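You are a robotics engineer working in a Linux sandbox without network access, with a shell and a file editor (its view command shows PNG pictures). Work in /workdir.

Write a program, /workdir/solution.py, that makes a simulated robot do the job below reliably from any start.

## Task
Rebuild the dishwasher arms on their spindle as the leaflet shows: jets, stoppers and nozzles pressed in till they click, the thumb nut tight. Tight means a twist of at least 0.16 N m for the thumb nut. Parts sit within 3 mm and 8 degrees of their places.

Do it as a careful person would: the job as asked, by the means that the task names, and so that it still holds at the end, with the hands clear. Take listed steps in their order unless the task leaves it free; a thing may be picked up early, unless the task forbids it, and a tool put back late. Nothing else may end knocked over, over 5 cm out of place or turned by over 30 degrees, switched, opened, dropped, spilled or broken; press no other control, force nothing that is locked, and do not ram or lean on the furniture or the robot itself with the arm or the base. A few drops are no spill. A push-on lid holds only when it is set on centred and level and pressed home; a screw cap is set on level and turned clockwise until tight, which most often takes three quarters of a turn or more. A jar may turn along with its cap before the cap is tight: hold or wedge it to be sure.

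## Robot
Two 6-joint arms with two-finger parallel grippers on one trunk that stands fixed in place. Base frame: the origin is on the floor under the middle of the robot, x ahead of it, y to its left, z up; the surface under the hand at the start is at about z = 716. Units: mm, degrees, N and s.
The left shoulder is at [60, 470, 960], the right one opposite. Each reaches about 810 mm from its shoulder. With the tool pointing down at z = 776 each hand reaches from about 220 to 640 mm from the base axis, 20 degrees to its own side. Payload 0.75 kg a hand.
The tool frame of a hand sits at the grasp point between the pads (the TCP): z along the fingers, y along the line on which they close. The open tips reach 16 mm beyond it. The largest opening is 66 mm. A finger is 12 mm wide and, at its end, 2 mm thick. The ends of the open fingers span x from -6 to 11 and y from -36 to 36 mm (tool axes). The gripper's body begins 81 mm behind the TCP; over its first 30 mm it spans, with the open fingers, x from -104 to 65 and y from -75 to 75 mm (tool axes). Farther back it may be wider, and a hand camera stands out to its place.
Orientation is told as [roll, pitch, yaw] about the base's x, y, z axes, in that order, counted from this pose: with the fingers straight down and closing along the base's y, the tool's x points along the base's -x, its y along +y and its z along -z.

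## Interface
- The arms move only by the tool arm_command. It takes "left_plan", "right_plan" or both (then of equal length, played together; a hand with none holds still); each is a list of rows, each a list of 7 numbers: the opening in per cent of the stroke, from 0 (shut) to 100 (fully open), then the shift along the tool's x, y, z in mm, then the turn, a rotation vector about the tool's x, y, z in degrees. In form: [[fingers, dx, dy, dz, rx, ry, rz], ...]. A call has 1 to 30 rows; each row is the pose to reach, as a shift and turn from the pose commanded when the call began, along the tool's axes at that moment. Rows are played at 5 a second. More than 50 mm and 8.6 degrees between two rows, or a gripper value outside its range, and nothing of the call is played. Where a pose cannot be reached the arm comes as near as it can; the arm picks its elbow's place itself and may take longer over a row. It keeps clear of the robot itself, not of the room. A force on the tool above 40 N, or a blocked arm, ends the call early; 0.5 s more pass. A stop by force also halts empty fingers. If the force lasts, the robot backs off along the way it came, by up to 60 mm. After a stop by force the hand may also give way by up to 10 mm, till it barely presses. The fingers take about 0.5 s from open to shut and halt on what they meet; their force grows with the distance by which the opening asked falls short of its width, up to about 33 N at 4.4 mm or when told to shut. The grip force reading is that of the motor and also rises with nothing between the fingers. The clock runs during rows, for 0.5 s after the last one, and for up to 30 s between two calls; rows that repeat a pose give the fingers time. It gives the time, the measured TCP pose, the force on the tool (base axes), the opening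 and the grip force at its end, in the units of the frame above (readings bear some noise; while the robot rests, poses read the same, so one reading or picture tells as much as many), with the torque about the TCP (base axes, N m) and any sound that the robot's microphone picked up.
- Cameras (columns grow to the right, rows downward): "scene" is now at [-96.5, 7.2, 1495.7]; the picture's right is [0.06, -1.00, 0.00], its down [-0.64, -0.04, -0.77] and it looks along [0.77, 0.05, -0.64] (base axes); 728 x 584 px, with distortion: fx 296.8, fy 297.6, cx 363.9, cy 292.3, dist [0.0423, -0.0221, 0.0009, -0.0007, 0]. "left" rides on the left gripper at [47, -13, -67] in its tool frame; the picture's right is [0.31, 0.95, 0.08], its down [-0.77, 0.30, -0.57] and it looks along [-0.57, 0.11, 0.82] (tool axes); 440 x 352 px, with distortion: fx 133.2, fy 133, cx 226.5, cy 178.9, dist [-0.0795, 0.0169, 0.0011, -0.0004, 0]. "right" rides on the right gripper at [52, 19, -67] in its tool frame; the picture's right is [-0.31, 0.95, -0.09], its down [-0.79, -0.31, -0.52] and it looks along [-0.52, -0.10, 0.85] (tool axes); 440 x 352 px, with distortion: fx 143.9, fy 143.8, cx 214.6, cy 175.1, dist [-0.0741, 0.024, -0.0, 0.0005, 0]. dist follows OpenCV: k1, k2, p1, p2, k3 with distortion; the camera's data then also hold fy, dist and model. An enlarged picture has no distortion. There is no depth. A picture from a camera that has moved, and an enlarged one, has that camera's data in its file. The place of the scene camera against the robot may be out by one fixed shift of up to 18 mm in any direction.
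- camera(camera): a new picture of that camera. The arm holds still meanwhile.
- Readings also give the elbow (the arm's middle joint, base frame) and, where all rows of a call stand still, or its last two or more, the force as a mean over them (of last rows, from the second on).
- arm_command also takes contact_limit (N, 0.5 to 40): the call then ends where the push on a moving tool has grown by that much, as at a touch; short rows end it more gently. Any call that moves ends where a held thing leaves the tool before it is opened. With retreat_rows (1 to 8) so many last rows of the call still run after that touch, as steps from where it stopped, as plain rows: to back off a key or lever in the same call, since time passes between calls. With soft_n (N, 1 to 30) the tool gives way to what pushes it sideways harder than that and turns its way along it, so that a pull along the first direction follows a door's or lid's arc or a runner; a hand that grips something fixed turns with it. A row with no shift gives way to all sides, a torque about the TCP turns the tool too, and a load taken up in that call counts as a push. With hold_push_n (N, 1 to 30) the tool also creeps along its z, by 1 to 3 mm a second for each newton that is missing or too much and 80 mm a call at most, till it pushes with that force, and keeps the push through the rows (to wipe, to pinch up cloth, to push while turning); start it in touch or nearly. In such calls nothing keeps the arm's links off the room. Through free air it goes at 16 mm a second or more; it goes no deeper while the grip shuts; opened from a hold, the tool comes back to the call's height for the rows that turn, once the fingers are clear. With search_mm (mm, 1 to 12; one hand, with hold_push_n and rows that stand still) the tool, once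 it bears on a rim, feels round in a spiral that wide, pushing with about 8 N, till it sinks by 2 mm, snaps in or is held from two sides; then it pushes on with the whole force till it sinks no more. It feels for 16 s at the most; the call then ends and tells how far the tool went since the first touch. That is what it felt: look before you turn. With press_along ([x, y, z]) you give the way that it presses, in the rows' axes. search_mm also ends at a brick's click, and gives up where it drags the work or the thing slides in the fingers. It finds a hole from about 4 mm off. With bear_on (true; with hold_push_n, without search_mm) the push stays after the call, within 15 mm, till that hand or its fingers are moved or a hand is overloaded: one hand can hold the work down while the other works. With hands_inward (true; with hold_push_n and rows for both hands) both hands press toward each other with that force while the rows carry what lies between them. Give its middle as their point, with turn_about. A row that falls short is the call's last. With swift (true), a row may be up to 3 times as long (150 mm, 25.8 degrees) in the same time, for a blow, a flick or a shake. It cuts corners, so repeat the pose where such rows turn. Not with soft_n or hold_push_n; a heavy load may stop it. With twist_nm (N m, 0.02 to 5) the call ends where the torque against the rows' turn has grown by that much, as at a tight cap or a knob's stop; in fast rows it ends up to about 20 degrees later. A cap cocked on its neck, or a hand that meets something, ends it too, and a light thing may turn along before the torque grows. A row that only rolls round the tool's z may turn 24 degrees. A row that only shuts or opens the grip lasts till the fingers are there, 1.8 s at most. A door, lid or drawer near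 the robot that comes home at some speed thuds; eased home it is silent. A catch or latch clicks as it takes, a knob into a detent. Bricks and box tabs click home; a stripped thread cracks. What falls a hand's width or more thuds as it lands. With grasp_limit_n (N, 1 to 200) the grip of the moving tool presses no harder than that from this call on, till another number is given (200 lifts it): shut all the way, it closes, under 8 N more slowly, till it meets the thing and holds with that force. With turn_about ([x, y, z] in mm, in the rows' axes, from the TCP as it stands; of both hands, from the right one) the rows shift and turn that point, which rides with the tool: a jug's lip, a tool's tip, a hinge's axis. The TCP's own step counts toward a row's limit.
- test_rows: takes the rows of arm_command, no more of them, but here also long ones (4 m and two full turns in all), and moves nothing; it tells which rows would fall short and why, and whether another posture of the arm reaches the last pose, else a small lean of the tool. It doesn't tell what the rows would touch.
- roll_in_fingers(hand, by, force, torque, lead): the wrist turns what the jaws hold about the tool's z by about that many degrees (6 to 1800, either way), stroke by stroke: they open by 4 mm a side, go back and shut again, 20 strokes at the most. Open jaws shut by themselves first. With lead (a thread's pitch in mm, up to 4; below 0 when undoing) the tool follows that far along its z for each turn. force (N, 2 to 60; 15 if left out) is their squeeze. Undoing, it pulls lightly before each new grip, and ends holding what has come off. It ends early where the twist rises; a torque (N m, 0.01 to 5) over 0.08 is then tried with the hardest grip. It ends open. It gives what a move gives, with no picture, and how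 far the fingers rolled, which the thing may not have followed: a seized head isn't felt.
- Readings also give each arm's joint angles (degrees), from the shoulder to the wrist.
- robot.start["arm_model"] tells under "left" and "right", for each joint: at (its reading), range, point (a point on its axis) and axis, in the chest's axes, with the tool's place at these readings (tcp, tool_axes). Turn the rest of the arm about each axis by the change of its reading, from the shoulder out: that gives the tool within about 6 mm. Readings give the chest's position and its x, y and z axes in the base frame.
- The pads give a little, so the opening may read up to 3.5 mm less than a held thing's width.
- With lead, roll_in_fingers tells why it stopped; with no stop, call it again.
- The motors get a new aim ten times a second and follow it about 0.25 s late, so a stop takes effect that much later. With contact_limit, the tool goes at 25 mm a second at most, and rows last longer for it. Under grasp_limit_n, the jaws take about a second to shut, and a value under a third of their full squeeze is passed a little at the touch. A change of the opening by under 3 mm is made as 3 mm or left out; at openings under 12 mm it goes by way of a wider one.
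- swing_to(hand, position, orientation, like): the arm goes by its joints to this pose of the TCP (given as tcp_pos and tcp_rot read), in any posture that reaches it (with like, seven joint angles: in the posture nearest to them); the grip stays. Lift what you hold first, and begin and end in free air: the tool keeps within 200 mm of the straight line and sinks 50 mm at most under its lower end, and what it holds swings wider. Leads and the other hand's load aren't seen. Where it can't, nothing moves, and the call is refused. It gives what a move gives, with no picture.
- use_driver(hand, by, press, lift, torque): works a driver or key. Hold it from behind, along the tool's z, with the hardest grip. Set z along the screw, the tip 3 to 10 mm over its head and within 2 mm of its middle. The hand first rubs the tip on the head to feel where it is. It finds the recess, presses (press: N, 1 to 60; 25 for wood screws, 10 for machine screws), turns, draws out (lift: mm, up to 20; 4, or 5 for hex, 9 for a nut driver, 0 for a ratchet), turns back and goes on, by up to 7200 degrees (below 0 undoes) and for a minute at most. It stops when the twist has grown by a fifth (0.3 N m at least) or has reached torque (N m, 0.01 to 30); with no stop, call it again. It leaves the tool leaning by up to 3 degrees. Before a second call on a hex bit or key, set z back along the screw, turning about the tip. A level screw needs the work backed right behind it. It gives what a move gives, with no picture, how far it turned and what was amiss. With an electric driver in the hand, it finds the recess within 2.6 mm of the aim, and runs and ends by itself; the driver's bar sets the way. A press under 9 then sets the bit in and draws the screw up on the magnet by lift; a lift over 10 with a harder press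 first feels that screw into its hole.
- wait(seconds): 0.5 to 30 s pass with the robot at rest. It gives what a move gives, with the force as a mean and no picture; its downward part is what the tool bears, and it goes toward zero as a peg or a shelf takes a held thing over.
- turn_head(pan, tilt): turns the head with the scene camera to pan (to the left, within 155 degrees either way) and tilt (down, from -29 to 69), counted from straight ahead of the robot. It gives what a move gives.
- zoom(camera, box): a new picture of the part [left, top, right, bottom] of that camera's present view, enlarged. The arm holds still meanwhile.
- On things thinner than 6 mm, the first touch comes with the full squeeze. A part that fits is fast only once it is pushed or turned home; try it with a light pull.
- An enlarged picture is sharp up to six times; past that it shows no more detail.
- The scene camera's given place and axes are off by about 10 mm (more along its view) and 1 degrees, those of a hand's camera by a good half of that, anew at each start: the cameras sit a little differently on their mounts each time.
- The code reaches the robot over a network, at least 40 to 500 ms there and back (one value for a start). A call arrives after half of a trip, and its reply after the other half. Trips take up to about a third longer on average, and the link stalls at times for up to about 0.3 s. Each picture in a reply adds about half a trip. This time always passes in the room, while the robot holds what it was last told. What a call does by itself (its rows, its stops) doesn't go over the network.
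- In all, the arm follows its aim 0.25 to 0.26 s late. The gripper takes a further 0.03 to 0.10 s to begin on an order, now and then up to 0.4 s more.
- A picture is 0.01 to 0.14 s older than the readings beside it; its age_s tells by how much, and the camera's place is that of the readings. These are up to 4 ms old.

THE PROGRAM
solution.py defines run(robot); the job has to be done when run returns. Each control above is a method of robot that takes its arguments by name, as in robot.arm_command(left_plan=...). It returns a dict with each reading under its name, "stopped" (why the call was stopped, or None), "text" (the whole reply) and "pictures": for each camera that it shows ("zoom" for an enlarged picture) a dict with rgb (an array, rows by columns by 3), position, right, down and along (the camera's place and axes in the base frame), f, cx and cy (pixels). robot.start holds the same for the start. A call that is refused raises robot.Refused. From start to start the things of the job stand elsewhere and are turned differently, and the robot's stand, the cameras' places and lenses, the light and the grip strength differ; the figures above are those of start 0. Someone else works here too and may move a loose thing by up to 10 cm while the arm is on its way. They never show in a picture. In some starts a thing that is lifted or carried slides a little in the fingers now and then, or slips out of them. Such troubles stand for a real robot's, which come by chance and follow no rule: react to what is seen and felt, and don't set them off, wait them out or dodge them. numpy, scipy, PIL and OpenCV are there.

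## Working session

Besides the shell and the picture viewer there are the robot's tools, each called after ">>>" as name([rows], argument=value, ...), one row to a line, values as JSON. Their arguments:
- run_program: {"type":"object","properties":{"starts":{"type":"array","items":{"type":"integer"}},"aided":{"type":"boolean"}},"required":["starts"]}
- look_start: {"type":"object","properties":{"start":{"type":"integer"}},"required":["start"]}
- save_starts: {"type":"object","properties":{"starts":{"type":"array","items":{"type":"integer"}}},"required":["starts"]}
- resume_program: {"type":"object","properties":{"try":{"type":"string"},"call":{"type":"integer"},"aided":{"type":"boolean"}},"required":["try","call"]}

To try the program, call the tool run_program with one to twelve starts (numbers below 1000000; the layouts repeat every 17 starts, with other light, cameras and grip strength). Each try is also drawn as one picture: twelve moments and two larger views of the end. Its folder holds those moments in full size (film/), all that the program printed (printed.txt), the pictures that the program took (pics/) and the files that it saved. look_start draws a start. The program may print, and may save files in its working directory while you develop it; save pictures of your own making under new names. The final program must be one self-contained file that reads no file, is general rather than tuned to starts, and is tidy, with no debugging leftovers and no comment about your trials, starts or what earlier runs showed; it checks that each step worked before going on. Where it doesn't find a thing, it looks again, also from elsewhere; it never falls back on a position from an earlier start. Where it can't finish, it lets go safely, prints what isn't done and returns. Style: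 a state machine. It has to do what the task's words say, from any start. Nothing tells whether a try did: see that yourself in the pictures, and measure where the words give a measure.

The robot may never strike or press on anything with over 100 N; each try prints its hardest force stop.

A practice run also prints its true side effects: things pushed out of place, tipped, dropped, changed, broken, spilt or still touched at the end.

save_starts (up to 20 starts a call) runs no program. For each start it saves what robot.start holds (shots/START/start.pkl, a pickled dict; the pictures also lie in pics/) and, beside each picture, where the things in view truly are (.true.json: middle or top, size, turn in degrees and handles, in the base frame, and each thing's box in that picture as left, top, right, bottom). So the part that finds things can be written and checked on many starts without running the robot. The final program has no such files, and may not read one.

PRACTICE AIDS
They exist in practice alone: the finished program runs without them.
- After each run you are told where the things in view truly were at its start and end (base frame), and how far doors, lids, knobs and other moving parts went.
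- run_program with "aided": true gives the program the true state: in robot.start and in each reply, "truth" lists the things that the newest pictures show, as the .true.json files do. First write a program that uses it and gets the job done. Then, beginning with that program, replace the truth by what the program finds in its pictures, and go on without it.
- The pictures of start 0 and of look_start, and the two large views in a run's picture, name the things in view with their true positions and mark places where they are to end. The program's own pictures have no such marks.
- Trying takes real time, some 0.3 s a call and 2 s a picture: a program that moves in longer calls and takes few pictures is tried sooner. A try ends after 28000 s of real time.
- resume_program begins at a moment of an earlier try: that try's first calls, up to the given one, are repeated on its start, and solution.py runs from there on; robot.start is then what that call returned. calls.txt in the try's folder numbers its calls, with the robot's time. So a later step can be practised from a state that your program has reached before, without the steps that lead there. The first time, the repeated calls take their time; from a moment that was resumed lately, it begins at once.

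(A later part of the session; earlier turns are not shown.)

View /workdir/runs/033_start16/film.png

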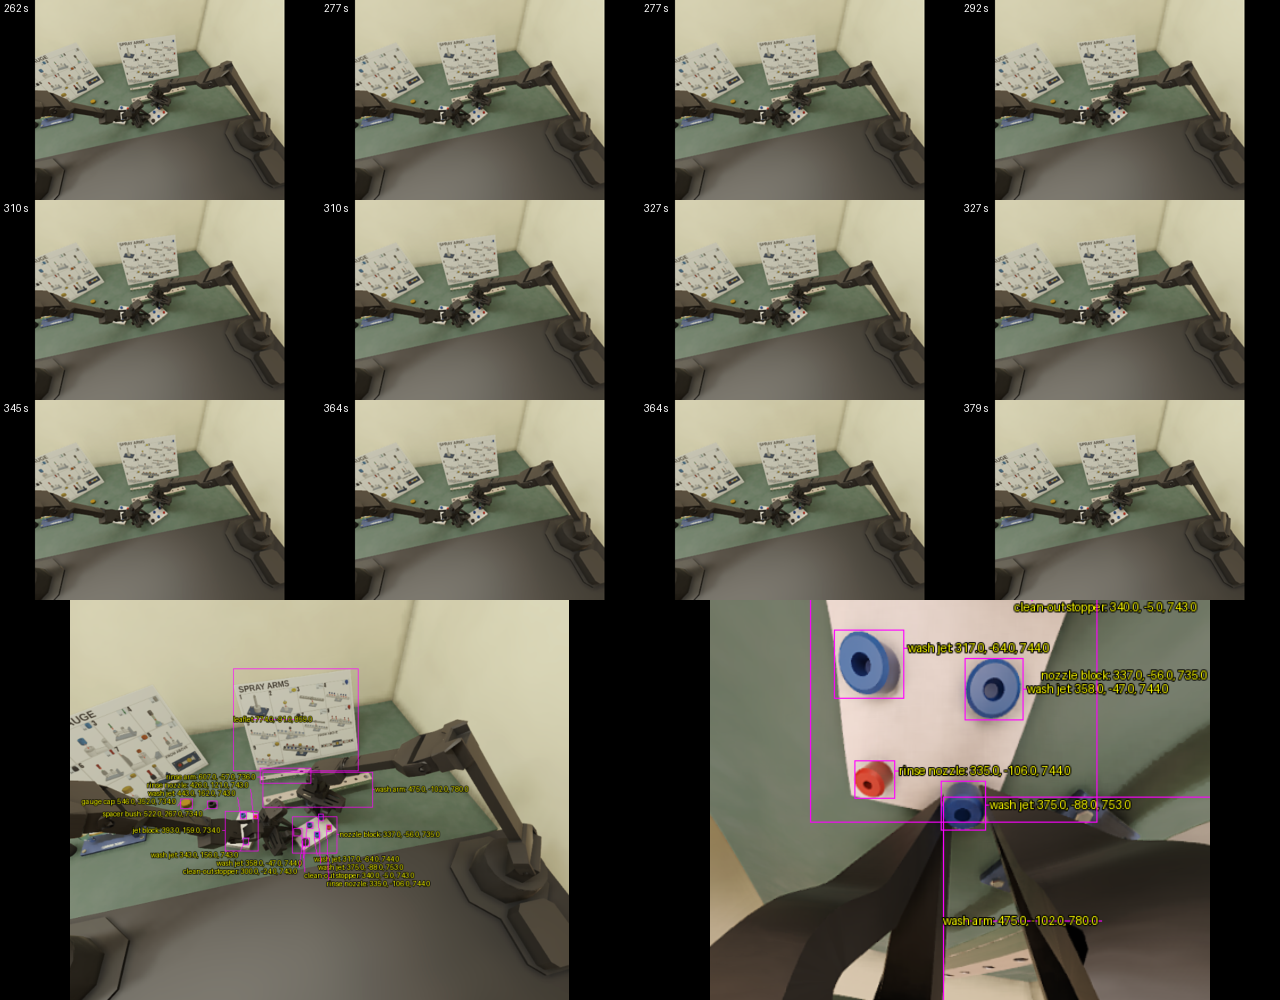

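```bash
cd /workdir; ls; ls dev src; wc -l src/*; cat dev/build.sh dev/resume.sh; cat dev/debug.py
```

```text
__pycache__
dev
pics
runs
shots
solution.py
src
start0
dev:
an1.py
an2.py
base0.py
build.sh
data.py
debug.py
ed.py
jd.py
jd2.py
kin0.py
lg
lib.py
mont.py
off.py
off1.py
off2.py
off3.py
off4.py
off5.py
off6.py
ortho0.py
pic.py
replay.py
resume.sh
sm
t1.py
t10.py
t11.py
t12.py
t13.py
t14.py
t2.py
t3.py
t4.py
t5.py
t6.py
t7.py
t8.py
t9.py
tr.py
u.py
x1.py
x10.py
x11.py
x12.py
x2.py
x3.py
x4.py
x5.py
x6.py
x7.py
x8.py
x9.py

src:
a_geom.py
b_solids.py
c_kit.py
d_belief.py
e_view.py
f_chart.py
g_bench.py
h_hand.py
i_plan.py
j_moves.py
k_job.py
   86 src/a_geom.py
  167 src/b_solids.py
   52 src/c_kit.py
  107 src/d_belief.py
  166 src/e_view.py
  111 src/f_chart.py
  137 src/g_bench.py
  255 src/h_hand.py
  184 src/i_plan.py
  147 src/j_moves.py
  314 src/k_job.py
 1726 total
#!/bin/bash
# build.sh [final | dev | experiment.py]
cd /workdir
if [ "$1" = final ]; then cat src/[a-y]_*.py > solution.py
elif [ "$1" = dev ]; then cat src/[a-y]_*.py dev/debug.py > solution.py
else cat src/[a-y]_*.py "$1" dev/debug.py > solution.py; fi
python3 -m py_compile solution.py && wc -l solution.py
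#!/bin/bash
# resume.sh RUNDIR N [experiment.py]: dev build that goes on from snapshot N
cd /workdir; dev/build.sh ${3:-dev}
python3 -c "
import pickle,base64
print('_RESUME=%r'%base64.b64encode(pickle.load(open('runs/$1/snap.pkl','rb'))[$2]))" >> solution.py
ls -la solution.py

# ================= development only
import pickle as _pk, traceback as _tb, time as _time, io as _io, base64 as _b64, zlib as _zl
np.set_printoptions(suppress=True,linewidth=200,precision=2)
_LOG=[];_REC=[];_SNAP={};_SPY=[None]
def log(*a):
    _LOG.append('[%d] '%len(_REC)+' '.join(str(x) for x in a))
def _state(hand):
    r=_REC[-1][2];p=apply(hand.reading,UP*20)
    T=sorted([t for t in r.get('truth',[]) if t['size'][2]==22 and length((t['centre']-p)[:2])<125],key=lambda t:length((t['centre']-p)[:2]))
    if len(T)<2:return ''
    S=np.array([t['centre']+[t['tilt'],t['yaw']] for t in T],float)
    return np.r_[S[:,2]-S[:,2].min(),S[0,3],S[0,4],heading(S[1:,:2].mean(0)-S[0,:2])/DEG].astype(int)
def _strip(r):
    r=dict(r);r['pictures']={k:{a:b for a,b in v.items() if a!='rgb'} for k,v in (r.get('pictures') or {}).items()};return r
class _Spy:
    def __init__(s,robot): s._r=robot;s.start=robot.start;s.Refused=robot.Refused;_SPY[0]=s
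    def __getattr__(s,n):
        def f(**kw):
            try:r=getattr(s._r,n)(**kw)
            except s.Refused as e:
                _REC.append((n,kw,str(e)));log('REFUSED',n,e);raise
            _REC.append((n,kw,_strip(r)))
            if n not in('zoom','camera','test_rows'):
                h=kw.get('hand') or ('left' if 'left_plan' in kw else 'right');rows=kw.get(h+'_plan')
                extra={k:v for k,v in r.items() if not any(w in k for w in('truth','allow','mean','tcp_','wrist_f','ft_t','gripper_','joint ang','elbow','chest','head pan','text','pictures','stopped','time_s'))}
                log(n[:4],h[0],len(rows) if rows else '',np.round(rows[-1][:4]).astype(int) if rows else '',{k:np.round(np.array(v,float),2).tolist() for k,v in kw.items() if 'plan' not in k and k not in('hand','like')} or '','->',r.get(h+'_tcp_pos'),'F',np.round(r.get(h+'_wrist_force')).astype(int),'w',r.get(h+'_gripper_width'),r.get('stopped') or '',extra or '')
            return r
        return f
_absorb=View.absorb
def _abs(self,things,*a,**k):
    before=self.camera.pose();sc=_absorb(self,things,*a,**k)
    if sc:log('   see',' '.join('%s:%d'%(t.kind.name.split()[0][:4],100*v) for t,v in sc.items()),'cam',(gap(self.camera.pose(),before)/MM_AND_DEGREES).round(1))
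    if '_HOOK' in globals():_HOOK(self,sc)
    return sc
View.absorb=_abs
def _dump(job):
    names={id(v):k for k,v in globals().items() if isinstance(v,Kind) or (isinstance(v,type) and k in('Job','Bench','Hand','Link','Thing','Belief','Chain','Seat','Plan','State','Worker'))}
    names.update({id(v):'FINGERS[%d]'%k for k,v in FINGERS.items()});names[id(_SPY[0])]='_SPY[0]'
    class P(_pk.Pickler):
        def persistent_id(s,o):
            if isinstance(o,np.ndarray) and o.dtype==np.uint8 and o.ndim==3:return 'np.zeros(%r,np.uint8)'%(o.shape,)
            return names.get(id(o))
    f=_io.BytesIO();P(f).dump(job);return _zl.compress(f.getvalue())
def _load(data):
    class U(_pk.Unpickler):
        def persistent_load(s,k):return eval(k,globals())
    return U(_io.BytesIO(_zl.decompress(data))).load()
def _wrap(name):
    g=getattr(Job,name)
    def f(self):
        log('STATE',name,_REC and not isinstance(_REC[-1][2],str) and _REC[-1][2].get('time_s'))
        if '_HOOK' not in globals():_SNAP[len(_REC)]=_SNAP.get(len(_REC)) or _dump(self)
        return g(self)
    setattr(Job,name,f)
for _s in State:
    if hasattr(Job,_s.name.lower()):_wrap(_s.name.lower())
def _trouble(self,*a):
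    Exception.__init__(self,*a);log('TROUBLE',*a)
Trouble.__init__=_trouble
_run=run
def run(robot):
    try:
        spy=_Spy(robot)
        if '_RESUME' in globals():
            job=_load(_b64.b64decode(_RESUME));globals().get('_experiment',Job.run)(job)
        else:_run(spy)
    except Exception:
        log(_tb.format_exc());print(_tb.format_exc()[-260:])
    if '_HOOK' not in globals():
        open('log.txt','w').write('\n'.join(_LOG)+'\n');_pk.dump((robot.start,_REC),open('rec.pkl','wb'));_pk.dump(_SNAP,open('snap.pkl','wb'))
```

```bash
cd /workdir; cat src/a_*.py src/b_*.py src/c_*.py
```

```text
import itertools
from collections import Counter, namedtuple
from enum import Enum

import cv2
import numpy as np
from scipy import ndimage
from scipy.spatial import ConvexHull
from scipy.spatial.transform import Rotation

# ---------------------------------------------------------------- geometry

DEG = np.pi / 180
AHEAD, LEFT, UP = np.eye(3)
FINGERS_DOWN = np.diag([-1.0, 1.0, -1.0])


def turn(vector):
    """Rotation matrix of a rotation vector."""
    return cv2.Rodrigues(np.asarray(vector, float))[0]


def turn_vector(matrix):
    return Rotation.from_matrix(matrix).as_rotvec()


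def frame(origin=(0, 0, 0), axes=None):
    pose = np.eye(4)
    pose[:3, 3] = origin
    if axes is not None:
        pose[:3, :3] = axes
    return pose


def flat(x, y, z=0.0, yaw=0.0):
    """Pose of an upright thing."""
    return frame((x, y, z), turn(UP * yaw))


def inverse(pose):
    return frame(-pose[:3, :3].T @ pose[:3, 3], pose[:3, :3].T)


def apply(pose, points):
    return np.asarray(points, float) @ pose[:3, :3].T + pose[:3, 3]


def nudged(pose, step):
    """The pose shifted by step[:3] and turned by step[3:] about its own origin."""
    return frame(pose[:3, 3] + step[:3], turn(step[3:]) @ pose[:3, :3])


def shifted(pose, shift):
    return frame(pose[:3, 3] + shift, pose[:3, :3])


def gap(pose, other):
    """The step that nudges other onto pose."""
    return np.r_[pose[:3, 3] - other[:3, 3], turn_vector(pose[:3, :3] @ other[:3, :3].T)]


def heading(vector):
    return np.arctan2(vector[1], vector[0])


def yaw_of(pose):
    return heading(pose[:3, 0])


def lean_of(pose):
    """How far the fingers of a tool point from straight down."""
    return np.arccos(np.clip(-pose[2, 2], -1, 1))


def wrapped(angle, period=2 * np.pi):
    return (angle + period / 2) % period - period / 2


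def length(vector):
    return float(np.linalg.norm(vector))


def unit(vectors):
    return vectors / np.maximum(np.linalg.norm(vectors, axis=-1, keepdims=True), 1e-9)


# ---------------------------------------------------------------- solids and their outlines

# For each paint, the mix of red, green, blue and warmth that is higher inside an outline than outside.
BRIGHT, BLACK, BLUE, RED, YELLOW, NAVY, BRASS = range(7)
PAINT_MIX = np.array([[.5, 0, .5, 0], [-.4, -.5, -.3, 0], [-.8, 0, .6, 0], [.6, -.8, 0, 0], [.8, 0, -.8, 0],
                      [-.3, -1, 1, 0], [0, 0, 0, 1]], np.float32)


def ring(radius, spacing):
    """Outward and tangent directions round a level circle."""
    count = int(np.clip(2 * np.pi * radius / spacing, 12, 72))
    angles = (np.arange(count) + .5) * 2 * np.pi / count
    outward = np.c_[np.cos(angles), np.sin(angles), np.zeros(count)]
    return outward, np.cross(UP, outward)


def slab_span(start, rays, low, high):
    """Where rays enter and leave the range low..high of one coordinate."""
    rays = np.where(np.abs(rays) < 1e-9, 1e-9, rays)
    first, second = (low - start) / rays, (high - start) / rays
    return np.minimum(first, second), np.maximum(first, second)


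class Solid:
    """A convex piece of a thing, in the thing's frame."""
    paint, bevels, corners = BLACK, (0.0, 0.0), None

    def outline(self, eye, spacing):
        """The edges to look for from the eye: runs of points, tangents and outward directions."""
        return []

    def hides(self, eye, rays, grow):
        """Where rays from the eye enter and leave the solid, grown by so much."""
        return np.ones(len(rays)), np.zeros(len(rays))


class Block(Solid):
    """A centred box, seen by the rim of its top."""

    def __init__(self, paint, long, wide, bottom, top):
        self.paint = paint
        self.low, self.high = np.array([-long / 2, -wide / 2, bottom]), np.array([long / 2, wide / 2, top])
        self.corners = np.array(list(itertools.product(*zip(self.low, self.high))))

    def outline(self, eye, spacing):
        parts = []
        for axis, side in itertools.product((0, 1), (-1, 1)):
            along, outward = np.eye(3)[axis], side * np.eye(3)[1 - axis]
            half = self.high[axis] - 1.5
            steps = np.linspace(-half, half, int(np.clip(2 * half / spacing, 3, 130)))
            points = outward * self.high[1 - axis] + UP * self.high[2] + steps[:, None] * along
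            parts.append((points, np.tile(along, (len(steps), 1)), np.tile(outward, (len(steps), 1))))
        return parts

    def hides(self, eye, rays, grow):
        spans = [slab_span(eye[i], rays[:, i], self.low[i] - grow, self.high[i] + grow) for i in range(3)]
        return np.max([s[0] for s in spans], 0), np.min([s[1] for s in spans], 0)


class Slab(Block):
    """A painted box, seen by its silhouette."""

    def outline(self, eye, spacing):
        return [(points - UP * (self.high - self.low) * ((eye - points[0]) @ outward[0] > 0), tangents, outward)
                for points, tangents, outward in super().outline(eye, spacing)]


class Post(Solid):
    """An upright cylinder that only hides what is behind it."""

    def __init__(self, paint, diameter, bottom, top, x=0.0, y=0.0):
        self.paint, self.radius, self.bottom, self.top = paint, diameter / 2, bottom, top
        self.centre = np.array([x, y, 0.0])
        self.corners = np.vstack([self.centre + ring(self.radius, 5)[0] * self.radius + UP * z for z in (bottom, top)])

    def hides(self, eye, rays, grow):
        offset = (eye - self.centre)[:2]
        a = (rays[:, :2] ** 2).sum(1) + 1e-9
        b = rays[:, :2] @ offset
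        square = b * b - a * (offset @ offset - (self.radius + grow) ** 2)
        root = np.where(square > 0, np.sqrt(np.abs(square)), -1.0)
        enter, leave = slab_span(eye[2], rays[:, 2], self.bottom - grow, self.top + grow)
        return np.maximum(enter, (-b - root) / a), np.minimum(leave, (-b + root) / a)


class Disc(Post):
    """A cylinder with mirroring sides, seen by the rim of its top."""

    def outline(self, eye, spacing):
        outward, tangents = ring(self.radius, spacing)
        return [(self.centre + outward * self.radius + UP * self.top, tangents, outward)]


class Drum(Post):
    """A painted cylinder with bevelled ends, seen by its silhouette."""

    def __init__(self, paint, diameter, bottom, top, bevels=(0.0, 0.0)):
        super().__init__(paint, diameter, bottom, top)
        self.bevels = bevels

    def outline(self, eye, spacing):
        outward, tangents = ring(self.radius, spacing)
        (lower, upper), r = self.bevels, self.radius
        corners = [(r - lower, self.bottom), (r, self.bottom + lower), (r, self.top - upper), (r - upper, self.top)]
        faces = [(0, -1), (1, -1), (1, 0), (1, 1), (0, 1)]
        parts = []
        for (radius, z), before, after in zip(corners, faces, faces[1:]):
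            points = outward * radius + UP * z
            normals = [outward * side + UP * rise for side, rise in (before, after)]
            facing = [((eye - points) * normal).sum(1) > 0 for normal in normals]
            edge = facing[0] != facing[1]
            parts.append((points[edge], tangents[edge], unit(normals[0] + normals[1])[edge]))
        away = length(eye[:2])
        if away > 1.5 * r:
            low, high = self.bottom + lower, self.top - upper
            count = int(np.clip((high - low) * away / length(eye) / spacing, 1, 12))
            heights = low + (np.arange(count) + .5) / count * (high - low)
            for side in (-1, 1):
                normal = turn(UP * (heading(eye) + side * np.arccos(r / away)))[:, 0]
                parts.append((normal * r + heights[:, None] * UP, np.tile(UP, (count, 1)), np.tile(normal, (count, 1))))
        return parts


class Hole(Solid):
    """The mouth of a bore in a top face."""

    def __init__(self, paint, diameter, z, x=0.0):
        self.paint, self.radius, self.centre = paint, diameter / 2, np.array([x, 0.0, z])

    def outline(self, eye, spacing):
        if eye[2] <= self.centre[2]:
            return []
        outward, tangents = ring(self.radius, spacing)
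        return [(self.centre + outward * self.radius, tangents, -outward)]



class Hull(Solid):
    """The hull of rectangles, each given as its z, its span in x and its span in y."""

    def __init__(self, sections, side=1):
        self.side = side
        self.corners = np.array([(x, side * y, z) for z, xs, ys in sections for x in xs for y in ys], float)
        self.planes = ConvexHull(self.corners).equations

    def hides(self, eye, rays, grow):
        speed = rays @ self.planes[:, :3].T + 1e-9
        cross = (grow - self.planes @ np.r_[eye, 1]) / speed
        return np.where(speed < 0, cross, -np.inf).max(1), np.where(speed > 0, cross, np.inf).min(1)


class Blade(Hull):
    """The tapered end of a finger, seen by three of its edges."""

    def outline(self, eye, spacing):
        edges = [((7.46, 1.87, 16), (.202, .44, -1), (1, 1, 0), 2, 30)]
        if self.side * eye[1] < -6:
            edges += [((-2.46, -.07, 16), (-.354, .098, -1), (-1, 0, 0), 2, 40),
                      ((2.5, -.07, 16), (.5, 0, 0), (0, 0, 1), -7, 7)]
        mirror = np.array([1, self.side, 1])
        parts = []
        for origin, along, outward, first, last in edges:
            points = origin + np.arange(first, last + .1, 2)[:, None] * along
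            parts.append(tuple(np.broadcast_to(v, points.shape) * mirror for v in (points, along, outward)))
        return parts


# ---------------------------------------------------------------- the kit and the gripper (mm)

class Kind:
    """A sort of thing. Its origin is the middle of its foot; it is gripped between the heights grip, where it is width across."""

    def __init__(self, name, solids, width=0.0, grip=(0, 0), weight=0.0):
        self.name, self.solids, self.width, self.grip, self.weight = name, solids, width, grip, weight
        self.paint = solids[0].paint
        self.bodies = [solid for solid in solids if solid.corners is not None]
        self.corners = np.vstack([solid.corners for solid in self.bodies])
        self.height = self.corners[:, 2].max()


STEM = 10


def plug(name, paint, head, stem):
    return Kind(name, [Drum(paint, head, STEM, 22, (0, 1.5)), Drum(paint, stem, 0, STEM, (1, 0))], head, (STEM + 2, 22))


def mirrored(*places):
    return [side * place for place in places for side in (-1, 1)]


JET_HOLES, STOPPER_HOLES, NOZZLE_HOLES = mirrored(55, 95, 135), mirrored(174), mirrored(75, 140)
RACK_SEATS = [(x, y, 16 - STEM) for x in (-45, 0, 45) for y in mirrored(22)]

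SPINDLE = Kind('spindle', [Slab(NAVY, 109.5, 69.5, .3, 7.7), Disc(BRIGHT, 39.2, 7.6, 35), Post(BRIGHT, 13, 35, 105),
                           Disc(BRIGHT, 5.8, 35, 112.6)]
               + [Disc(BRIGHT, 8.9, 7.6, 12.4, x, y) for x in mirrored(43) for y in mirrored(24)])
WASH_ARM = Kind('wash arm', [Block(BRIGHT, 379.7, 33.7, 0, 20), Disc(BRIGHT, 47.1, 0, 25.8), Hole(BRIGHT, 13.5, 25.8)]
                + [Hole(BRIGHT, 11.85, 20, x) for x in JET_HOLES] + [Hole(BRIGHT, 17.5, 20, x) for x in STOPPER_HOLES],
                48, (0, 26), weight=4.5)
RINSE_ARM = Kind('rinse arm', [Block(BRIGHT, 309.7, 19.7, 0, 16), Disc(BRIGHT, 35.4, 0, 19.9), Hole(BRIGHT, 13.4, 19.9)]
                 + [Hole(BRIGHT, 9.15, 16, x) for x in NOZZLE_HOLES], 36, (0, 20), weight=2)
RACK = Kind('rack', [Block(BRIGHT, 126, 80, 0, 16)], 28, (9, 16), weight=1.5)    # gripped between the stoppers' holes
JET, STOPPER, NOZZLE = plug('jet', BLUE, 18, 10), plug('stopper', BLACK, 23, 16), plug('nozzle', RED, 15, 8)
WASHER = Kind('thrust washer', [Drum(YELLOW, 34, 0, 6, (.6, .6)), Hole(YELLOW, 13.3, 6)], 34, (0, 6))
BUSH = Kind('spacer bush', [Drum(BLACK, 24, 0, 16, (.5, .5))], 24, (2, 16))
NUT = Kind('thumb nut', [Drum(BRASS, 31.1, .6, 15.3, (.3, 1))], 31, (4, 16))
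ARMS = WASH_ARM, RINSE_ARM

BLADE = [(16.5, (-3, 8), (-.3, 2.3)), (-30, (-19, 17), (4, 22.5)), (-56, (-28, 15), (6.5, 30))]
KNUCKLE = [(-27, (0, 17), (4, 20)), (-35, (0, 22), (4.5, 21)), (-45, (0, 23), (5.5, 24)), (-58, (-20, 20), (7, 30))]
CARRIAGE = [(-50, (-26, 27), (6, 30)), (-76, (-21, 21), (7, 30))]
RAIL = [(-76, (-21, 21), (-77, 77)), (-98, (-38, 32), (-77, 77)), (-112, (-38, 32), (-77, 77))]
HAND_CAMERA = [(-67, (42, 62), (-30, 30)), (-82, (20, 70), (-30, 30)), (-96, (20, 62), (-30, 30))]
BRACKET = [(-93, (-104, -92), (-25, 25)), (-118, (-114, -40), (-25, 25)), (-140, (-80, -40), (-25, 25))]
DECK = np.array([(x, y, 845) for x in (0, 185) for y in mirrored(700)])    # the top that the arms stand on, in the base frame
FINGERS = {side: Kind('finger', [Blade(BLADE, side), Hull(KNUCKLE, side)]) for side in (-1, 1)}
```

```bash
cd /workdir; cat src/d_*.py src/e_*.py
```

```text
# ---------------------------------------------------------------- what is believed

MM_AND_DEGREES = np.array([1, 1, 1, DEG, DEG, DEG])


def spread(level=0.0, height=0.0, tilt=0.0, yaw=0.0):
    """Standard deviations of a pose, in mm and degrees."""
    return np.array([level, level, height, tilt, tilt, yaw], float)


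class Belief:
    """Mean and covariance of all that is uncertain: the robot's errors and the places of things."""

    def __init__(self):
        self.mean, self.cov = np.zeros(0), np.zeros((0, 0))

    def add(self, deviations):
        span = slice(len(self.mean), len(self.mean) + len(deviations))
        self.mean, self.cov = np.pad(self.mean, (0, len(deviations))), np.pad(self.cov, (0, len(deviations)))
        self.loosen(span, deviations)
        return span

    def loosen(self, span, deviations, keep=1.0):
        self.mean[span] *= keep
        self.cov[span] *= keep
        self.cov[:, span] *= keep
        self.cov[span, span] += np.diag(np.square(deviations))

    def root(self):
        """A matrix that turns unit noise into noise with this covariance."""
        values, vectors = np.linalg.eigh(self.cov)
        return vectors[:, values > 1e-9] * np.sqrt(values[values > 1e-9])


def twists(origins, axes):
    """Columns of speed at the bench's origin and of turn, for a degree about each axis."""
    return np.c_[np.cross(origins, axes), axes].T * DEG


class Link:
    """A frame that rides on a parent (None is the bench top), at an uncertain offset."""

    def __init__(self, belief, parent=None, local=frame(), deviations=spread()):
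        self.belief, self.parent, self.local = belief, parent, local
        self.span = belief.add(deviations)

    def put(self, parent, local, deviations):
        self.parent, self.local = parent, local
        self.belief.loosen(self.span, deviations, keep=0)

    def hang_on(self, parent):
        """Lets the frame ride on another parent, from where it is now."""
        pose, motion = self.pose(), self.motion()
        self.parent, self.local = parent, inverse(parent.pose()) @ pose if parent else pose
        self.belief.mean[self.span] = 0
        riding, change = self.motion(), np.eye(len(self.belief.mean))
        change[self.span] += np.linalg.solve(riding[:, self.span], motion - riding)
        self.belief.cov = change @ self.belief.cov @ change.T

    def level(self, deviations):
        """Takes the frame to lie level again: on the bench top, or at the height where it was put on its parent."""
        offset = self.offset()
        self.put(self.parent, flat(*offset[:2, 3], self.local[2, 3] if self.parent else 0, yaw_of(offset)), deviations)

    def rides_on(self, link):
        return self is link or bool(self.parent) and self.parent.rides_on(link)

    def loosen(self, deviations):
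        self.belief.loosen(self.span, deviations)

    def step(self):
        return self.belief.mean[self.span] * MM_AND_DEGREES

    def offset(self):
        return nudged(self.local, self.step())

    def pose(self):
        return self.parent.pose() @ self.offset() if self.parent else self.offset()

    def motion(self):
        """The frame's twist for a unit change in each entry of the belief."""
        if self.parent:
            motion, axes = self.parent.motion(), self.parent.pose()[:3, :3]
        else:
            motion, axes = np.zeros((6, len(self.belief.mean))), np.eye(3)
        motion[:, self.span] = np.c_[np.r_[axes, np.zeros((3, 3))], twists(self.pose()[:3, 3], axes.T)]
        return motion


class Thing(Link):
    def __init__(self, belief, kind, parent=None):
        super().__init__(belief, parent)
        self.kind, self.found = kind, False

    def unsettle(self, much=1.0):
        """Allows for the thing to have moved in the ways that its support leaves open."""
        if not self.parent:
            self.loosen(much * spread(1, 0, 0, .6))
        elif not isinstance(self.parent, Thing):
            self.loosen(much * spread(.3, .3, .8, .8))
        elif self.parent.kind is SPINDLE:
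            self.loosen(much * spread(.05, .05, .1, .6))
        else:
            self.loosen(much * spread(.05, .2, .4))
            self.parent.unsettle(much)


# ---------------------------------------------------------------- fitting outlines to pictures

MATCH = .55         # the share of an outline that must lie on edges
FEWEST_POINTS = 10  # with less of an outline in sight, a picture tells nothing of the thing

Outline = namedtuple('Outline', 'pixels normals paints owners flow')


def camera_pose(picture):
    axes = np.c_[picture['right'], picture['down'], picture['along']]
    return frame(picture['position'], Rotation.from_matrix(axes).as_matrix())


def with_warmth(colours, floor, scale):
    """The colours with a fourth channel that tells red from blue whatever the shading."""
    red, blue = colours[..., 0], colours[..., 2]
    return np.dstack([colours, scale * (red - blue) / (red + blue + floor)])


def slopes(rgb, blur):
    """For each pixel and paint, the direction in which the paint fades: of unit length on a clear edge."""
    smooth = with_warmth(cv2.GaussianBlur(rgb, (0, 0), blur), 30, 120)
    across, down = (cv2.Sobel(smooth, -1, 1 - axis, axis, scale=-1 / 8) @ PAINT_MIX.T for axis in (0, 1))
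    size = np.sqrt(across ** 2 + down ** 2 + 6)
    return across / size, down / size


def balanced(rgb):
    """The picture without its cast toward red or blue."""
    pixels = rgb[::4, ::4].reshape(-1, 3) + 1.0
    red, _, blue = pixels[pixels[:, 1] >= np.median(pixels[:, 1])].T
    return (rgb * np.median(red / blue) ** np.array([-.5, 0, .5])).astype(np.float32)


class View:
    """An undistorted picture, with the link of the camera that took it and the things that may show in it."""

    def __init__(self, picture, camera, things):
        self.rgb, self.camera, self.things, self.belief = balanced(picture['rgb']), camera, things, camera.belief
        self.focal, self.centre = picture['f'], np.array([picture['cx'], picture['cy']])
        self.size = np.array(self.rgb.shape[1::-1])
        self.light = cv2.GaussianBlur((self.rgb / 255) ** 2.2, (0, 0), .8)
        self.slopes = slopes(self.rgb, 2)

    def project(self, points):
        """Pixels of points, and how far inside the picture they are."""
        seen = apply(inverse(self.camera.pose()), points)
        pixels = seen[..., :2] / np.maximum(seen[..., 2:], 1e-3) * self.focal + self.centre
        return pixels, np.minimum(pixels, self.size - 1 - pixels).min(-1)

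    def in_sight(self, points, owners, things):
        eye = self.camera.pose()[:3, 3]
        clear = np.ones(len(points), bool)
        for index, thing in enumerate(things + [other for other in self.things if other.found and other not in things]):
            back = inverse(thing.pose())
            start = apply(back, eye)
            rays = apply(back, points) - start
            for solid in thing.kind.bodies:
                enter, leave = solid.hides(start, rays, .7)
                behind = (enter < leave) & (leave > 0) & (enter < 1)
                if isinstance(solid, Hull):
                    clear &= ~behind | (owners == index)
                elif behind.any():
                    core_enter, core_leave = solid.hides(start, rays, -.3 - max(solid.bevels))
                    clear &= ~(behind & ((leave < 1) | (core_enter < np.minimum(core_leave, 1))))
        return clear

    def outline(self, things):
        """Where the belief puts the things' edges, and how they move in the picture as the belief changes."""
        camera = self.camera.pose()
        rows = [np.zeros((0, 11))]
        for index, thing in enumerate(things):
            pose = thing.pose()
            eye = apply(inverse(pose), camera[:3, 3])
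            for solid in thing.kind.solids:
                for points, tangents, outward in solid.outline(eye, min(4 * length(eye) / self.focal, 3)):
                    rows.append(np.c_[apply(pose, points), tangents @ pose[:3, :3].T, outward @ pose[:3, :3].T,
                                      np.tile((solid.paint, index), (len(points), 1))])
        rows = np.vstack(rows)
        rows = rows[(self.project(rows[:, :3])[1] > 3) & ((rows[:, :3] - camera[:3, 3]) @ camera[:3, 2] < 1.3 * self.focal)]
        rows = rows[self.in_sight(rows[:, :3], rows[:, 10], things)]
        points = rows[:, :3]
        seen = apply(inverse(camera), points)
        gain = (camera[:3, :2].T - (seen[:, :2] / seen[:, 2:])[..., None] * camera[:3, 2]) * self.focal / seen[:, 2:, None]
        normals = unit(np.einsum('nij,nj->ni', gain, rows[:, 3:6]))[:, ::-1] * (1, -1)
        normals *= np.sign(np.einsum('ni,nij,nj->n', normals, gain, rows[:, 6:9]))[:, None]
        paints, owners = rows[:, 9:].T.astype(int)
        levers = np.concatenate([gain, np.cross(points[:, None], gain)], 2)
        flow = np.zeros((len(points), 2, len(self.belief.mean)))
        own_motion = self.camera.motion()
        for index in np.unique(owners):
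            flow[owners == index] = levers[owners == index] @ (things[index].motion() - own_motion)
        return Outline(self.project(points)[0], normals, paints, owners, flow)

    def rough_match(self, outline, root):
        """The likeliest draw from the belief that lays the outline near edges."""
        pixels, normals, paints, _, flow = (values[::len(outline.pixels) // 300 + 1] for values in outline)
        shifts, sizes, modes = np.linalg.svd(flow.reshape(2 * len(pixels), -1) @ root, full_matrices=False)
        wide = sizes * np.abs(shifts).max(0) > 1.5
        if not wide.any():
            return np.zeros(root.shape[1])
        dice = np.random.default_rng(0)
        best = np.zeros((1, wide.sum()))
        for scatter in (1.3, .5, .2, .07):
            draws = np.resize(best, (1200, wide.sum()))
            draws[len(best):] += scatter * dice.standard_normal(draws[len(best):].shape)
            moved = pixels + ((draws * sizes[wide]) @ shifts[:, wide].T).reshape(len(draws), -1, 2)
            x, y = np.clip(moved + .5, 0, self.size - 1).astype(int).T
            fit = sum(slope[y, x, paints[:, None]] * normal[:, None] for slope, normal in zip(self.slopes, normals.T))
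            best = draws[np.argsort(.5 * (draws ** 2).sum(1) - (np.maximum(fit, 0) ** 3).sum(0))[:12]]
        return best[0] @ modes[wide]

    def nearest_edges(self, outline, reach):
        """How far outward of each point an edge of its paint lies, in pixels, and how clear it is, from 0 to 1."""
        steps = np.arange(-reach - 1, reach + 1.01, .5)
        places = (outline.pixels[:, None] + steps[:, None] * outline.normals[:, None]).astype(np.float32)
        light = cv2.remap(self.light, places, None, cv2.INTER_CUBIC, borderMode=cv2.BORDER_REPLICATE)
        exposure = 116 / (np.abs(light).mean((1, 2))[:, None] + .003) ** .55
        paint = np.einsum('nsc,nc->ns', with_warmth(light, .012, 60 / exposure), PAINT_MIX[outline.paints]) * exposure
        fall = paint[:, :-2] - paint[:, 2:]
        before, here, after = fall[:, :-2], fall[:, 1:-1], fall[:, 2:]
        peaks = np.where((here >= before) & (here > after) & (here > 3), here, 0)
        best = np.arange(len(peaks)), (peaks * np.exp(-(steps[2:-2] / reach) ** 2)).argmax(1)
        fine = .25 * (before[best] - after[best]) / np.minimum(before[best] - 2 * here[best] + after[best], -1e-6)
        return steps[2:-2][best[1]] + np.clip(fine, -.5, .5), np.minimum(peaks[best] / 8, 1)

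    def match(self, things):
        """Fits the things' outlines. Gives each one's score and the belief that follows from those that match."""
        prior, root = self.belief.mean, self.belief.root()
        outline = self.outline(things)
        if len(outline.pixels) < FEWEST_POINTS:
            return {}, prior, self.belief.cov
        draw = self.rough_match(outline, root)
        for reach in (6, 3, 2):
            self.belief.mean = prior + root @ draw
            outline = self.outline(things)
            self.belief.mean = prior
            if len(outline.pixels) < FEWEST_POINTS:
                return {}, prior, self.belief.cov
            offsets, clearness = self.nearest_edges(outline, reach)
            gain = np.einsum('ni,nij->nj', outline.normals, outline.flow) @ root
            wanted = offsets + gain @ draw
            counts = np.bincount(outline.owners, minlength=len(things))
            trust = clearness * 4 / (1 + counts[outline.owners] / 80)
            for scale in np.geomspace(reach / 2, .5, 4):
                weights = trust / (1 + ((wanted - gain @ draw) / scale) ** 2)
                draw = np.linalg.solve(gain.T * weights @ gain + np.eye(len(draw)), gain.T * weights @ wanted)
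        hits = np.bincount(outline.owners, clearness * (np.abs(wanted - gain @ draw) < 1.2), len(things))
        shares = hits / np.maximum(counts, FEWEST_POINTS)
        weights *= shares[outline.owners] >= MATCH
        doubt = np.linalg.inv(gain.T * weights @ gain + np.eye(len(draw)))
        scores = {thing: share for thing, share, count in zip(things, shares, counts) if count >= FEWEST_POINTS}
        return scores, prior + root @ doubt @ (gain.T * weights @ wanted), root @ doubt @ root.T

    def absorb(self, things):
        """Updates the belief from the things that match; gives the score of each thing in sight."""
        scores = {}
        while things:
            latest, self.belief.mean, self.belief.cov = self.match(things)
            scores.update(latest)
            things = [thing for thing, score in latest.items() if score < MATCH]
            if len(things) == len(latest):
                break
        return scores
```

```bash
cd /workdir; cat src/f_*.py src/g_*.py
```

```text
# ---------------------------------------------------------------- the bench from above

CHART_LOW, CHART_HIGH, CELL = np.array([140, -680]), np.array([860, 460]), 2
CHART = np.dstack(np.meshgrid(*map(np.arange, CHART_LOW, CHART_HIGH, (CELL, CELL)), 0.0))


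def cells(points):
    """Index into a chart for each point."""
    spots = np.clip((points[..., :2] - CHART_LOW) / CELL + .5, 0, np.array(CHART.shape[1::-1]) - 1).astype(int)
    return spots[..., 1], spots[..., 0]


def patch(points):
    """The cells of a chart that lie within the hull of the points."""
    corners = cv2.convexHull(((points[:, :2] - CHART_LOW) / CELL * 16).astype(np.int32))
    return cv2.fillConvexPoly(np.zeros(CHART.shape[:2], np.uint8), corners, 1, shift=4) > 0


def widened(chart, margin):
    size = 2 * round(margin / CELL) + 1
    return cv2.dilate(chart.astype(np.float32), cv2.getStructuringElement(cv2.MORPH_ELLIPSE, (size, size)))


class Chart:
    """The scene camera's views, laid onto a level plane at some height over the bench top."""

    def __init__(self, views, level=16):
        self.eye, self.level = views[0].camera.pose()[:3, 3], level
        self.rgb, inside = np.zeros(CHART.shape, np.float32), np.zeros(CHART.shape[:2])
        for view in views:
            pixels, depth = view.project(CHART + UP * self.level)
            picture = cv2.remap(cv2.blur(view.rgb, (3, 3)), pixels.astype(np.float32), None, cv2.INTER_LINEAR)
            self.rgb[depth > inside] = picture[depth > inside]
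            inside = np.maximum(inside, depth)
        deck = apply(views[0].camera.parent.pose(), DECK + 12 * AHEAD)
        self.seen = (inside > 0) & ~patch(self.along_sight(deck, level))
        tint = self.tint()
        red, green, blue = tint.transpose(2, 0, 1)
        self.covered = self.seen & ((np.abs(tint.mean(2) + .1) > .5) | (np.ptp(tint, axis=2) > .28))
        golden = (green - blue > .5) & (red - green > .15)
        self.painted = {BLUE: (blue - red > .7) & (blue - green > .45), RED: (red - green > 1.2) & (red - blue > 1),
                        YELLOW: golden, BRASS: golden, BLACK: (green < -.7) & (np.abs(red - blue - .25) < .7)}

    def tint(self):
        """The logarithm of each cell's colour over that of the bare bench."""
        light = np.log((self.rgb / 255) ** 2.2 + .004)
        light -= np.median(light[self.seen], 0)
        x, y = ((CHART[..., :2] - CHART_LOW) / (CHART_HIGH - CHART_LOW) * 2 - 1).transpose(2, 0, 1)
        terms = np.dstack([x ** i * y ** j for i in range(5) for j in range(5 - i)])
        tint = light
        for limit in (.5, .35, .25, .2, .2):
            bare = self.seen & (np.abs(tint).max(2) < limit)
            known = terms[bare]
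            tint = light - terms @ np.linalg.solve(known.T @ known + 40 * np.eye(15), known.T @ light[bare])
        return tint

    def along_sight(self, points, z):
        """Where the lines of sight through the points have the height z."""
        return self.eye + (points - self.eye) * (z - self.eye[2]) / (points[..., 2:] - self.eye[2])

    def shadow(self, things):
        """The cells in which the things show."""
        shadow = np.zeros(CHART.shape[:2], bool)
        for thing in things:
            for solid in thing.kind.bodies:
                shadow |= patch(self.along_sight(apply(thing.pose(), solid.corners), self.level))
        return shadow

    def clutter(self, things):
        """The heights of all else on the bench: small things are taken to be low, large ones to slope up like a leaflet."""
        other = self.covered & (widened(self.shadow(things), 8) == 0)
        other = ndimage.binary_fill_holes(ndimage.binary_opening(other, iterations=2))
        labels = ndimage.label(other)[0]
        large = other & (np.bincount(labels.ravel())[labels] * CELL ** 2 > 3000)
        columns = np.arange(large.shape[1])
        behind_foot = columns - np.maximum.accumulate(np.where(large, 0, columns), axis=1)
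        return np.where(large, np.minimum(10 + 1.8 * CELL * behind_foot, 280), 22 * other)

    def blobs(self, paint, skip):
        """The middles of the spots of this paint that are of a small part's size."""
        spots = (self.painted[paint] & self.seen & ~skip).astype(np.uint8)
        for operation in (cv2.MORPH_CLOSE, cv2.MORPH_OPEN):
            spots = cv2.morphologyEx(spots, operation, np.ones((3, 3)))
        _, _, stats, middles = cv2.connectedComponentsWithStats(spots)
        return [np.r_[CHART_LOW + middle * CELL, self.level] for (_, _, wide, high, area), middle in zip(stats, middles)
                if area * CELL ** 2 > 70 and max(wide, high) * CELL < 70]

    def likely_poses(self, kind, skip, count=3):
        """The poses at which the rim and the holes of a large thing lie best on edges."""
        top = kind.solids[0].high[2]
        runs = [run for solid in kind.solids if solid.paint == kind.paint for run in solid.outline(UP * 1000, 3)]
        points, outward = (np.vstack([run[column] for run in runs]) for column in (0, 2))
        half = int(np.linalg.norm(points[:, :2], axis=1).max() / CELL) + 2
        edges = [np.ascontiguousarray(slope[..., kind.paint]) for slope in slopes(self.rgb, 1)]
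        scores, yaws = np.zeros((2,) + CHART.shape[:2])
        for yaw in np.linspace(-np.pi, 0, half, endpoint=False):
            x, y, _ = np.round(points @ turn(UP * yaw).T / CELL).astype(int).T + half
            kernels = np.zeros((2, 2 * half + 1, 2 * half + 1), np.float32)
            kernels[:, y, x] = turn(UP * yaw)[:2] @ outward.T
            score = sum(cv2.filter2D(edge, -1, kernel, borderType=cv2.BORDER_CONSTANT) for edge, kernel in zip(edges, kernels))
            yaws[score > scores] = yaw
            scores = np.maximum(scores, score)
        scores[skip] = 0
        poses = []
        for _ in range(count):
            best = np.unravel_index(scores.argmax(), scores.shape)
            poses.append(flat(*self.along_sight(CHART[best] + UP * self.level, top)[:2], yaw=yaws[best]))
            scores[np.linalg.norm(CHART - CHART[best], axis=2) < 20] = 0
        return poses


# ---------------------------------------------------------------- where things are

BENCH_HEIGHT = 720
TILES = list(itertools.product((350, 650), (-470, -110, 250)))
TILE_CORNERS = np.array([(x, y, 0) for x in (-160, 160) for y in (-190, 190)])


class Trouble(Exception):
    """A step didn't work out."""


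class Halted(Trouble):
    """An arm stopped on force, which its own friction can bring about."""


class Bench:
    """Keeps track of the things on the bench."""

    def __init__(self, robot):
        self.robot, self.belief = robot, Belief()
        self.base = Link(self.belief, None, frame(-UP * BENCH_HEIGHT), spread(25, 10, .2, 1.5))
        self.camera = Link(self.belief, self.base, frame(), spread(14, 14, 1.2, 1.2))
        self.things, self.fingers = [], []
        self.spindle, self.wash_arm, self.rinse_arm = map(self.add, (SPINDLE, WASH_ARM, RINSE_ARM))
        self.large = [self.spindle, self.add(RACK), self.add(RACK), self.wash_arm, self.rinse_arm]
        self.small = [self.add(kind) for kind in [WASHER, BUSH, NUT, NUT] + [JET] * 6 + [STOPPER] * 2 + [NOZZLE] * 4]
        self.scene = None
        self.clutter = np.zeros(CHART.shape[:2])

    def add(self, kind):
        self.things.append(Thing(self.belief, kind))
        return self.things[-1]

    def known(self):
        return [thing for thing in self.things if thing.found]

    def riders(self, thing):
        """The thing and all that is on it."""
        return [thing] + [other for other in self.known() if other is not thing and other.rides_on(thing)]

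    def all_of(self, kind):
        return [thing for thing in self.known() if thing.kind is kind]

    def aim_head(self, pan=-12, tilt=52):
        self.robot.turn_head(pan=pan, tilt=tilt)
        self.scene = self.robot.camera(camera='scene')['pictures']['scene']
        self.camera.local = camera_pose(self.scene)
        self.camera.loosen(spread(2, 2, .2, .2))

    def view_of(self, points):
        """An enlarged picture from the scene camera that takes in the points."""
        seen = apply(inverse(self.camera.pose()), points)
        pixels = seen[:, :2] / seen[:, 2:] * self.scene['f'] + (self.scene['cx'], self.scene['cy'])
        size = np.array(self.scene['rgb'].shape[1::-1])
        half = size / 2 * np.clip((np.ptp(pixels, axis=0) / size).max(), 1 / 6, .9)
        middle = np.clip((pixels.min(0) + pixels.max(0)) / 2, half + 1, size - half - 1)
        reply = self.robot.zoom(camera='scene', box=np.r_[middle - half, middle + half].tolist())
        return View(reply['pictures']['zoom'], self.camera, self.things + self.fingers)

    def survey(self):
        """Checks the known things with the scene camera, and looks for the others."""
        views = [self.view_of(TILE_CORNERS + (x, y, 0)) for x, y in TILES]
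        self.verify(views)
        for thing in self.large:
            if not thing.found:
                self.find_large(thing, views)
        self.find_small(Chart(views), views)
        self.clutter = Chart(views, 0).clutter(self.known())

    def verify(self, views):
        """Forgets the loose things that no longer show at their places."""
        loose = [thing for thing in self.known() if not thing.rides_on(self.spindle)]
        for thing in loose:
            if not thing.parent:
                thing.loosen(spread(2, 0, 0, 1.5))
        scores = [view.absorb(self.known()) for view in views]
        for thing in loose:
            thing.found = max(seen.get(thing, 0) for seen in scores) >= MATCH and (thing.parent or thing).found

    def choose(self, options, views, least):
        """Puts a thing at the best of the options (thing, parent, pose, deviations), if that one matches."""
        def score(thing, *place):
            thing.put(*place)
            view = max(views, key=lambda view: view.project(thing.pose()[:3, 3])[1])
            return np.mean(list(view.match(self.riders(thing))[0].values()) or 0)

        scores = [score(*option) for option in options]
        if max(scores, default=0) < least:
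            return None
        thing, *place = options[np.argmax(scores)]
        thing.put(*place)
        thing.found = True
        for view in sorted(views, key=lambda view: -view.project(thing.pose()[:3, 3])[1]):
            view.absorb(self.riders(thing))
        return thing

    def thumb_nut(self):
        """Of the brass things, the one that stands on a narrower foot and so casts a dark seam on the bench."""
        def seam(thing):
            view = self.view_of(apply(thing.pose(), NUT.corners))
            pose = thing.pose()
            toward = heading(self.camera.pose()[:3, 3] - pose[:3, 3])
            outward = np.array([turn(UP * (toward + angle))[:, 0] for angle in np.linspace(-.9, .9, 25)])
            rim = pose[:3, 3] + outward * NUT.width / 2 + UP * 3
            pixels = view.project(rim)[0]
            normals = unit(view.project(rim + np.cross(UP, outward) / 100)[0] - pixels)[:, ::-1] * (-1, 1)
            near, far = (cv2.remap(view.light, (pixels + normals * away)[None].astype(np.float32), None, cv2.INTER_LINEAR)
                         for away in (2.2, 14))
            log('RES seam', pose[:2, 3], int(100 * near[..., 1].mean() / far[..., 1].mean()))
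            return near[..., 1].mean() / far[..., 1].mean()

        seams = {thing: seam(thing) for thing in self.all_of(NUT)}
        return min((thing for thing in seams if len(seams) > 1 or seams[thing] < .43), key=seams.get, default=None)

    def find_large(self, thing, views):
        chart = Chart(views)
        taken = chart.shadow(other for other in self.large[1:] if other.found)
        self.choose([(thing, None, pose, spread(15, 0, 0, 2)) for pose in chart.likely_poses(thing.kind, taken)], views, MATCH)

    def find_small(self, chart, views):
        def missing(paint):
            return {thing.kind: thing for thing in self.small if not thing.found and thing.kind.paint == paint}.values()

        def blobs(paint):
            known = chart.shadow(thing for thing in self.small if thing.found)
            return chart.blobs(paint, widened(known, 4) + self.clutter > 0)

        for kind in (JET, STOPPER, NOZZLE):
            for blob in blobs(kind.paint):
                self.choose([(thing, rack, frame(seat), spread(.7, .2, 1)) for thing in missing(kind.paint)
                             if thing.kind is kind for rack in self.all_of(RACK) for seat in RACK_SEATS
                             if length((apply(rack.pose(), seat) - chart.along_sight(blob, 22))[:2]) < 8], views, MATCH)
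        for kind in (WASHER, BUSH, NUT, NUT):
            self.choose([(thing, None, flat(*chart.along_sight(blob, kind.height / 2)[:2]), spread(5))
                         for thing in missing(kind.paint) if thing.kind is kind for blob in blobs(kind.paint)], views, MATCH)
```

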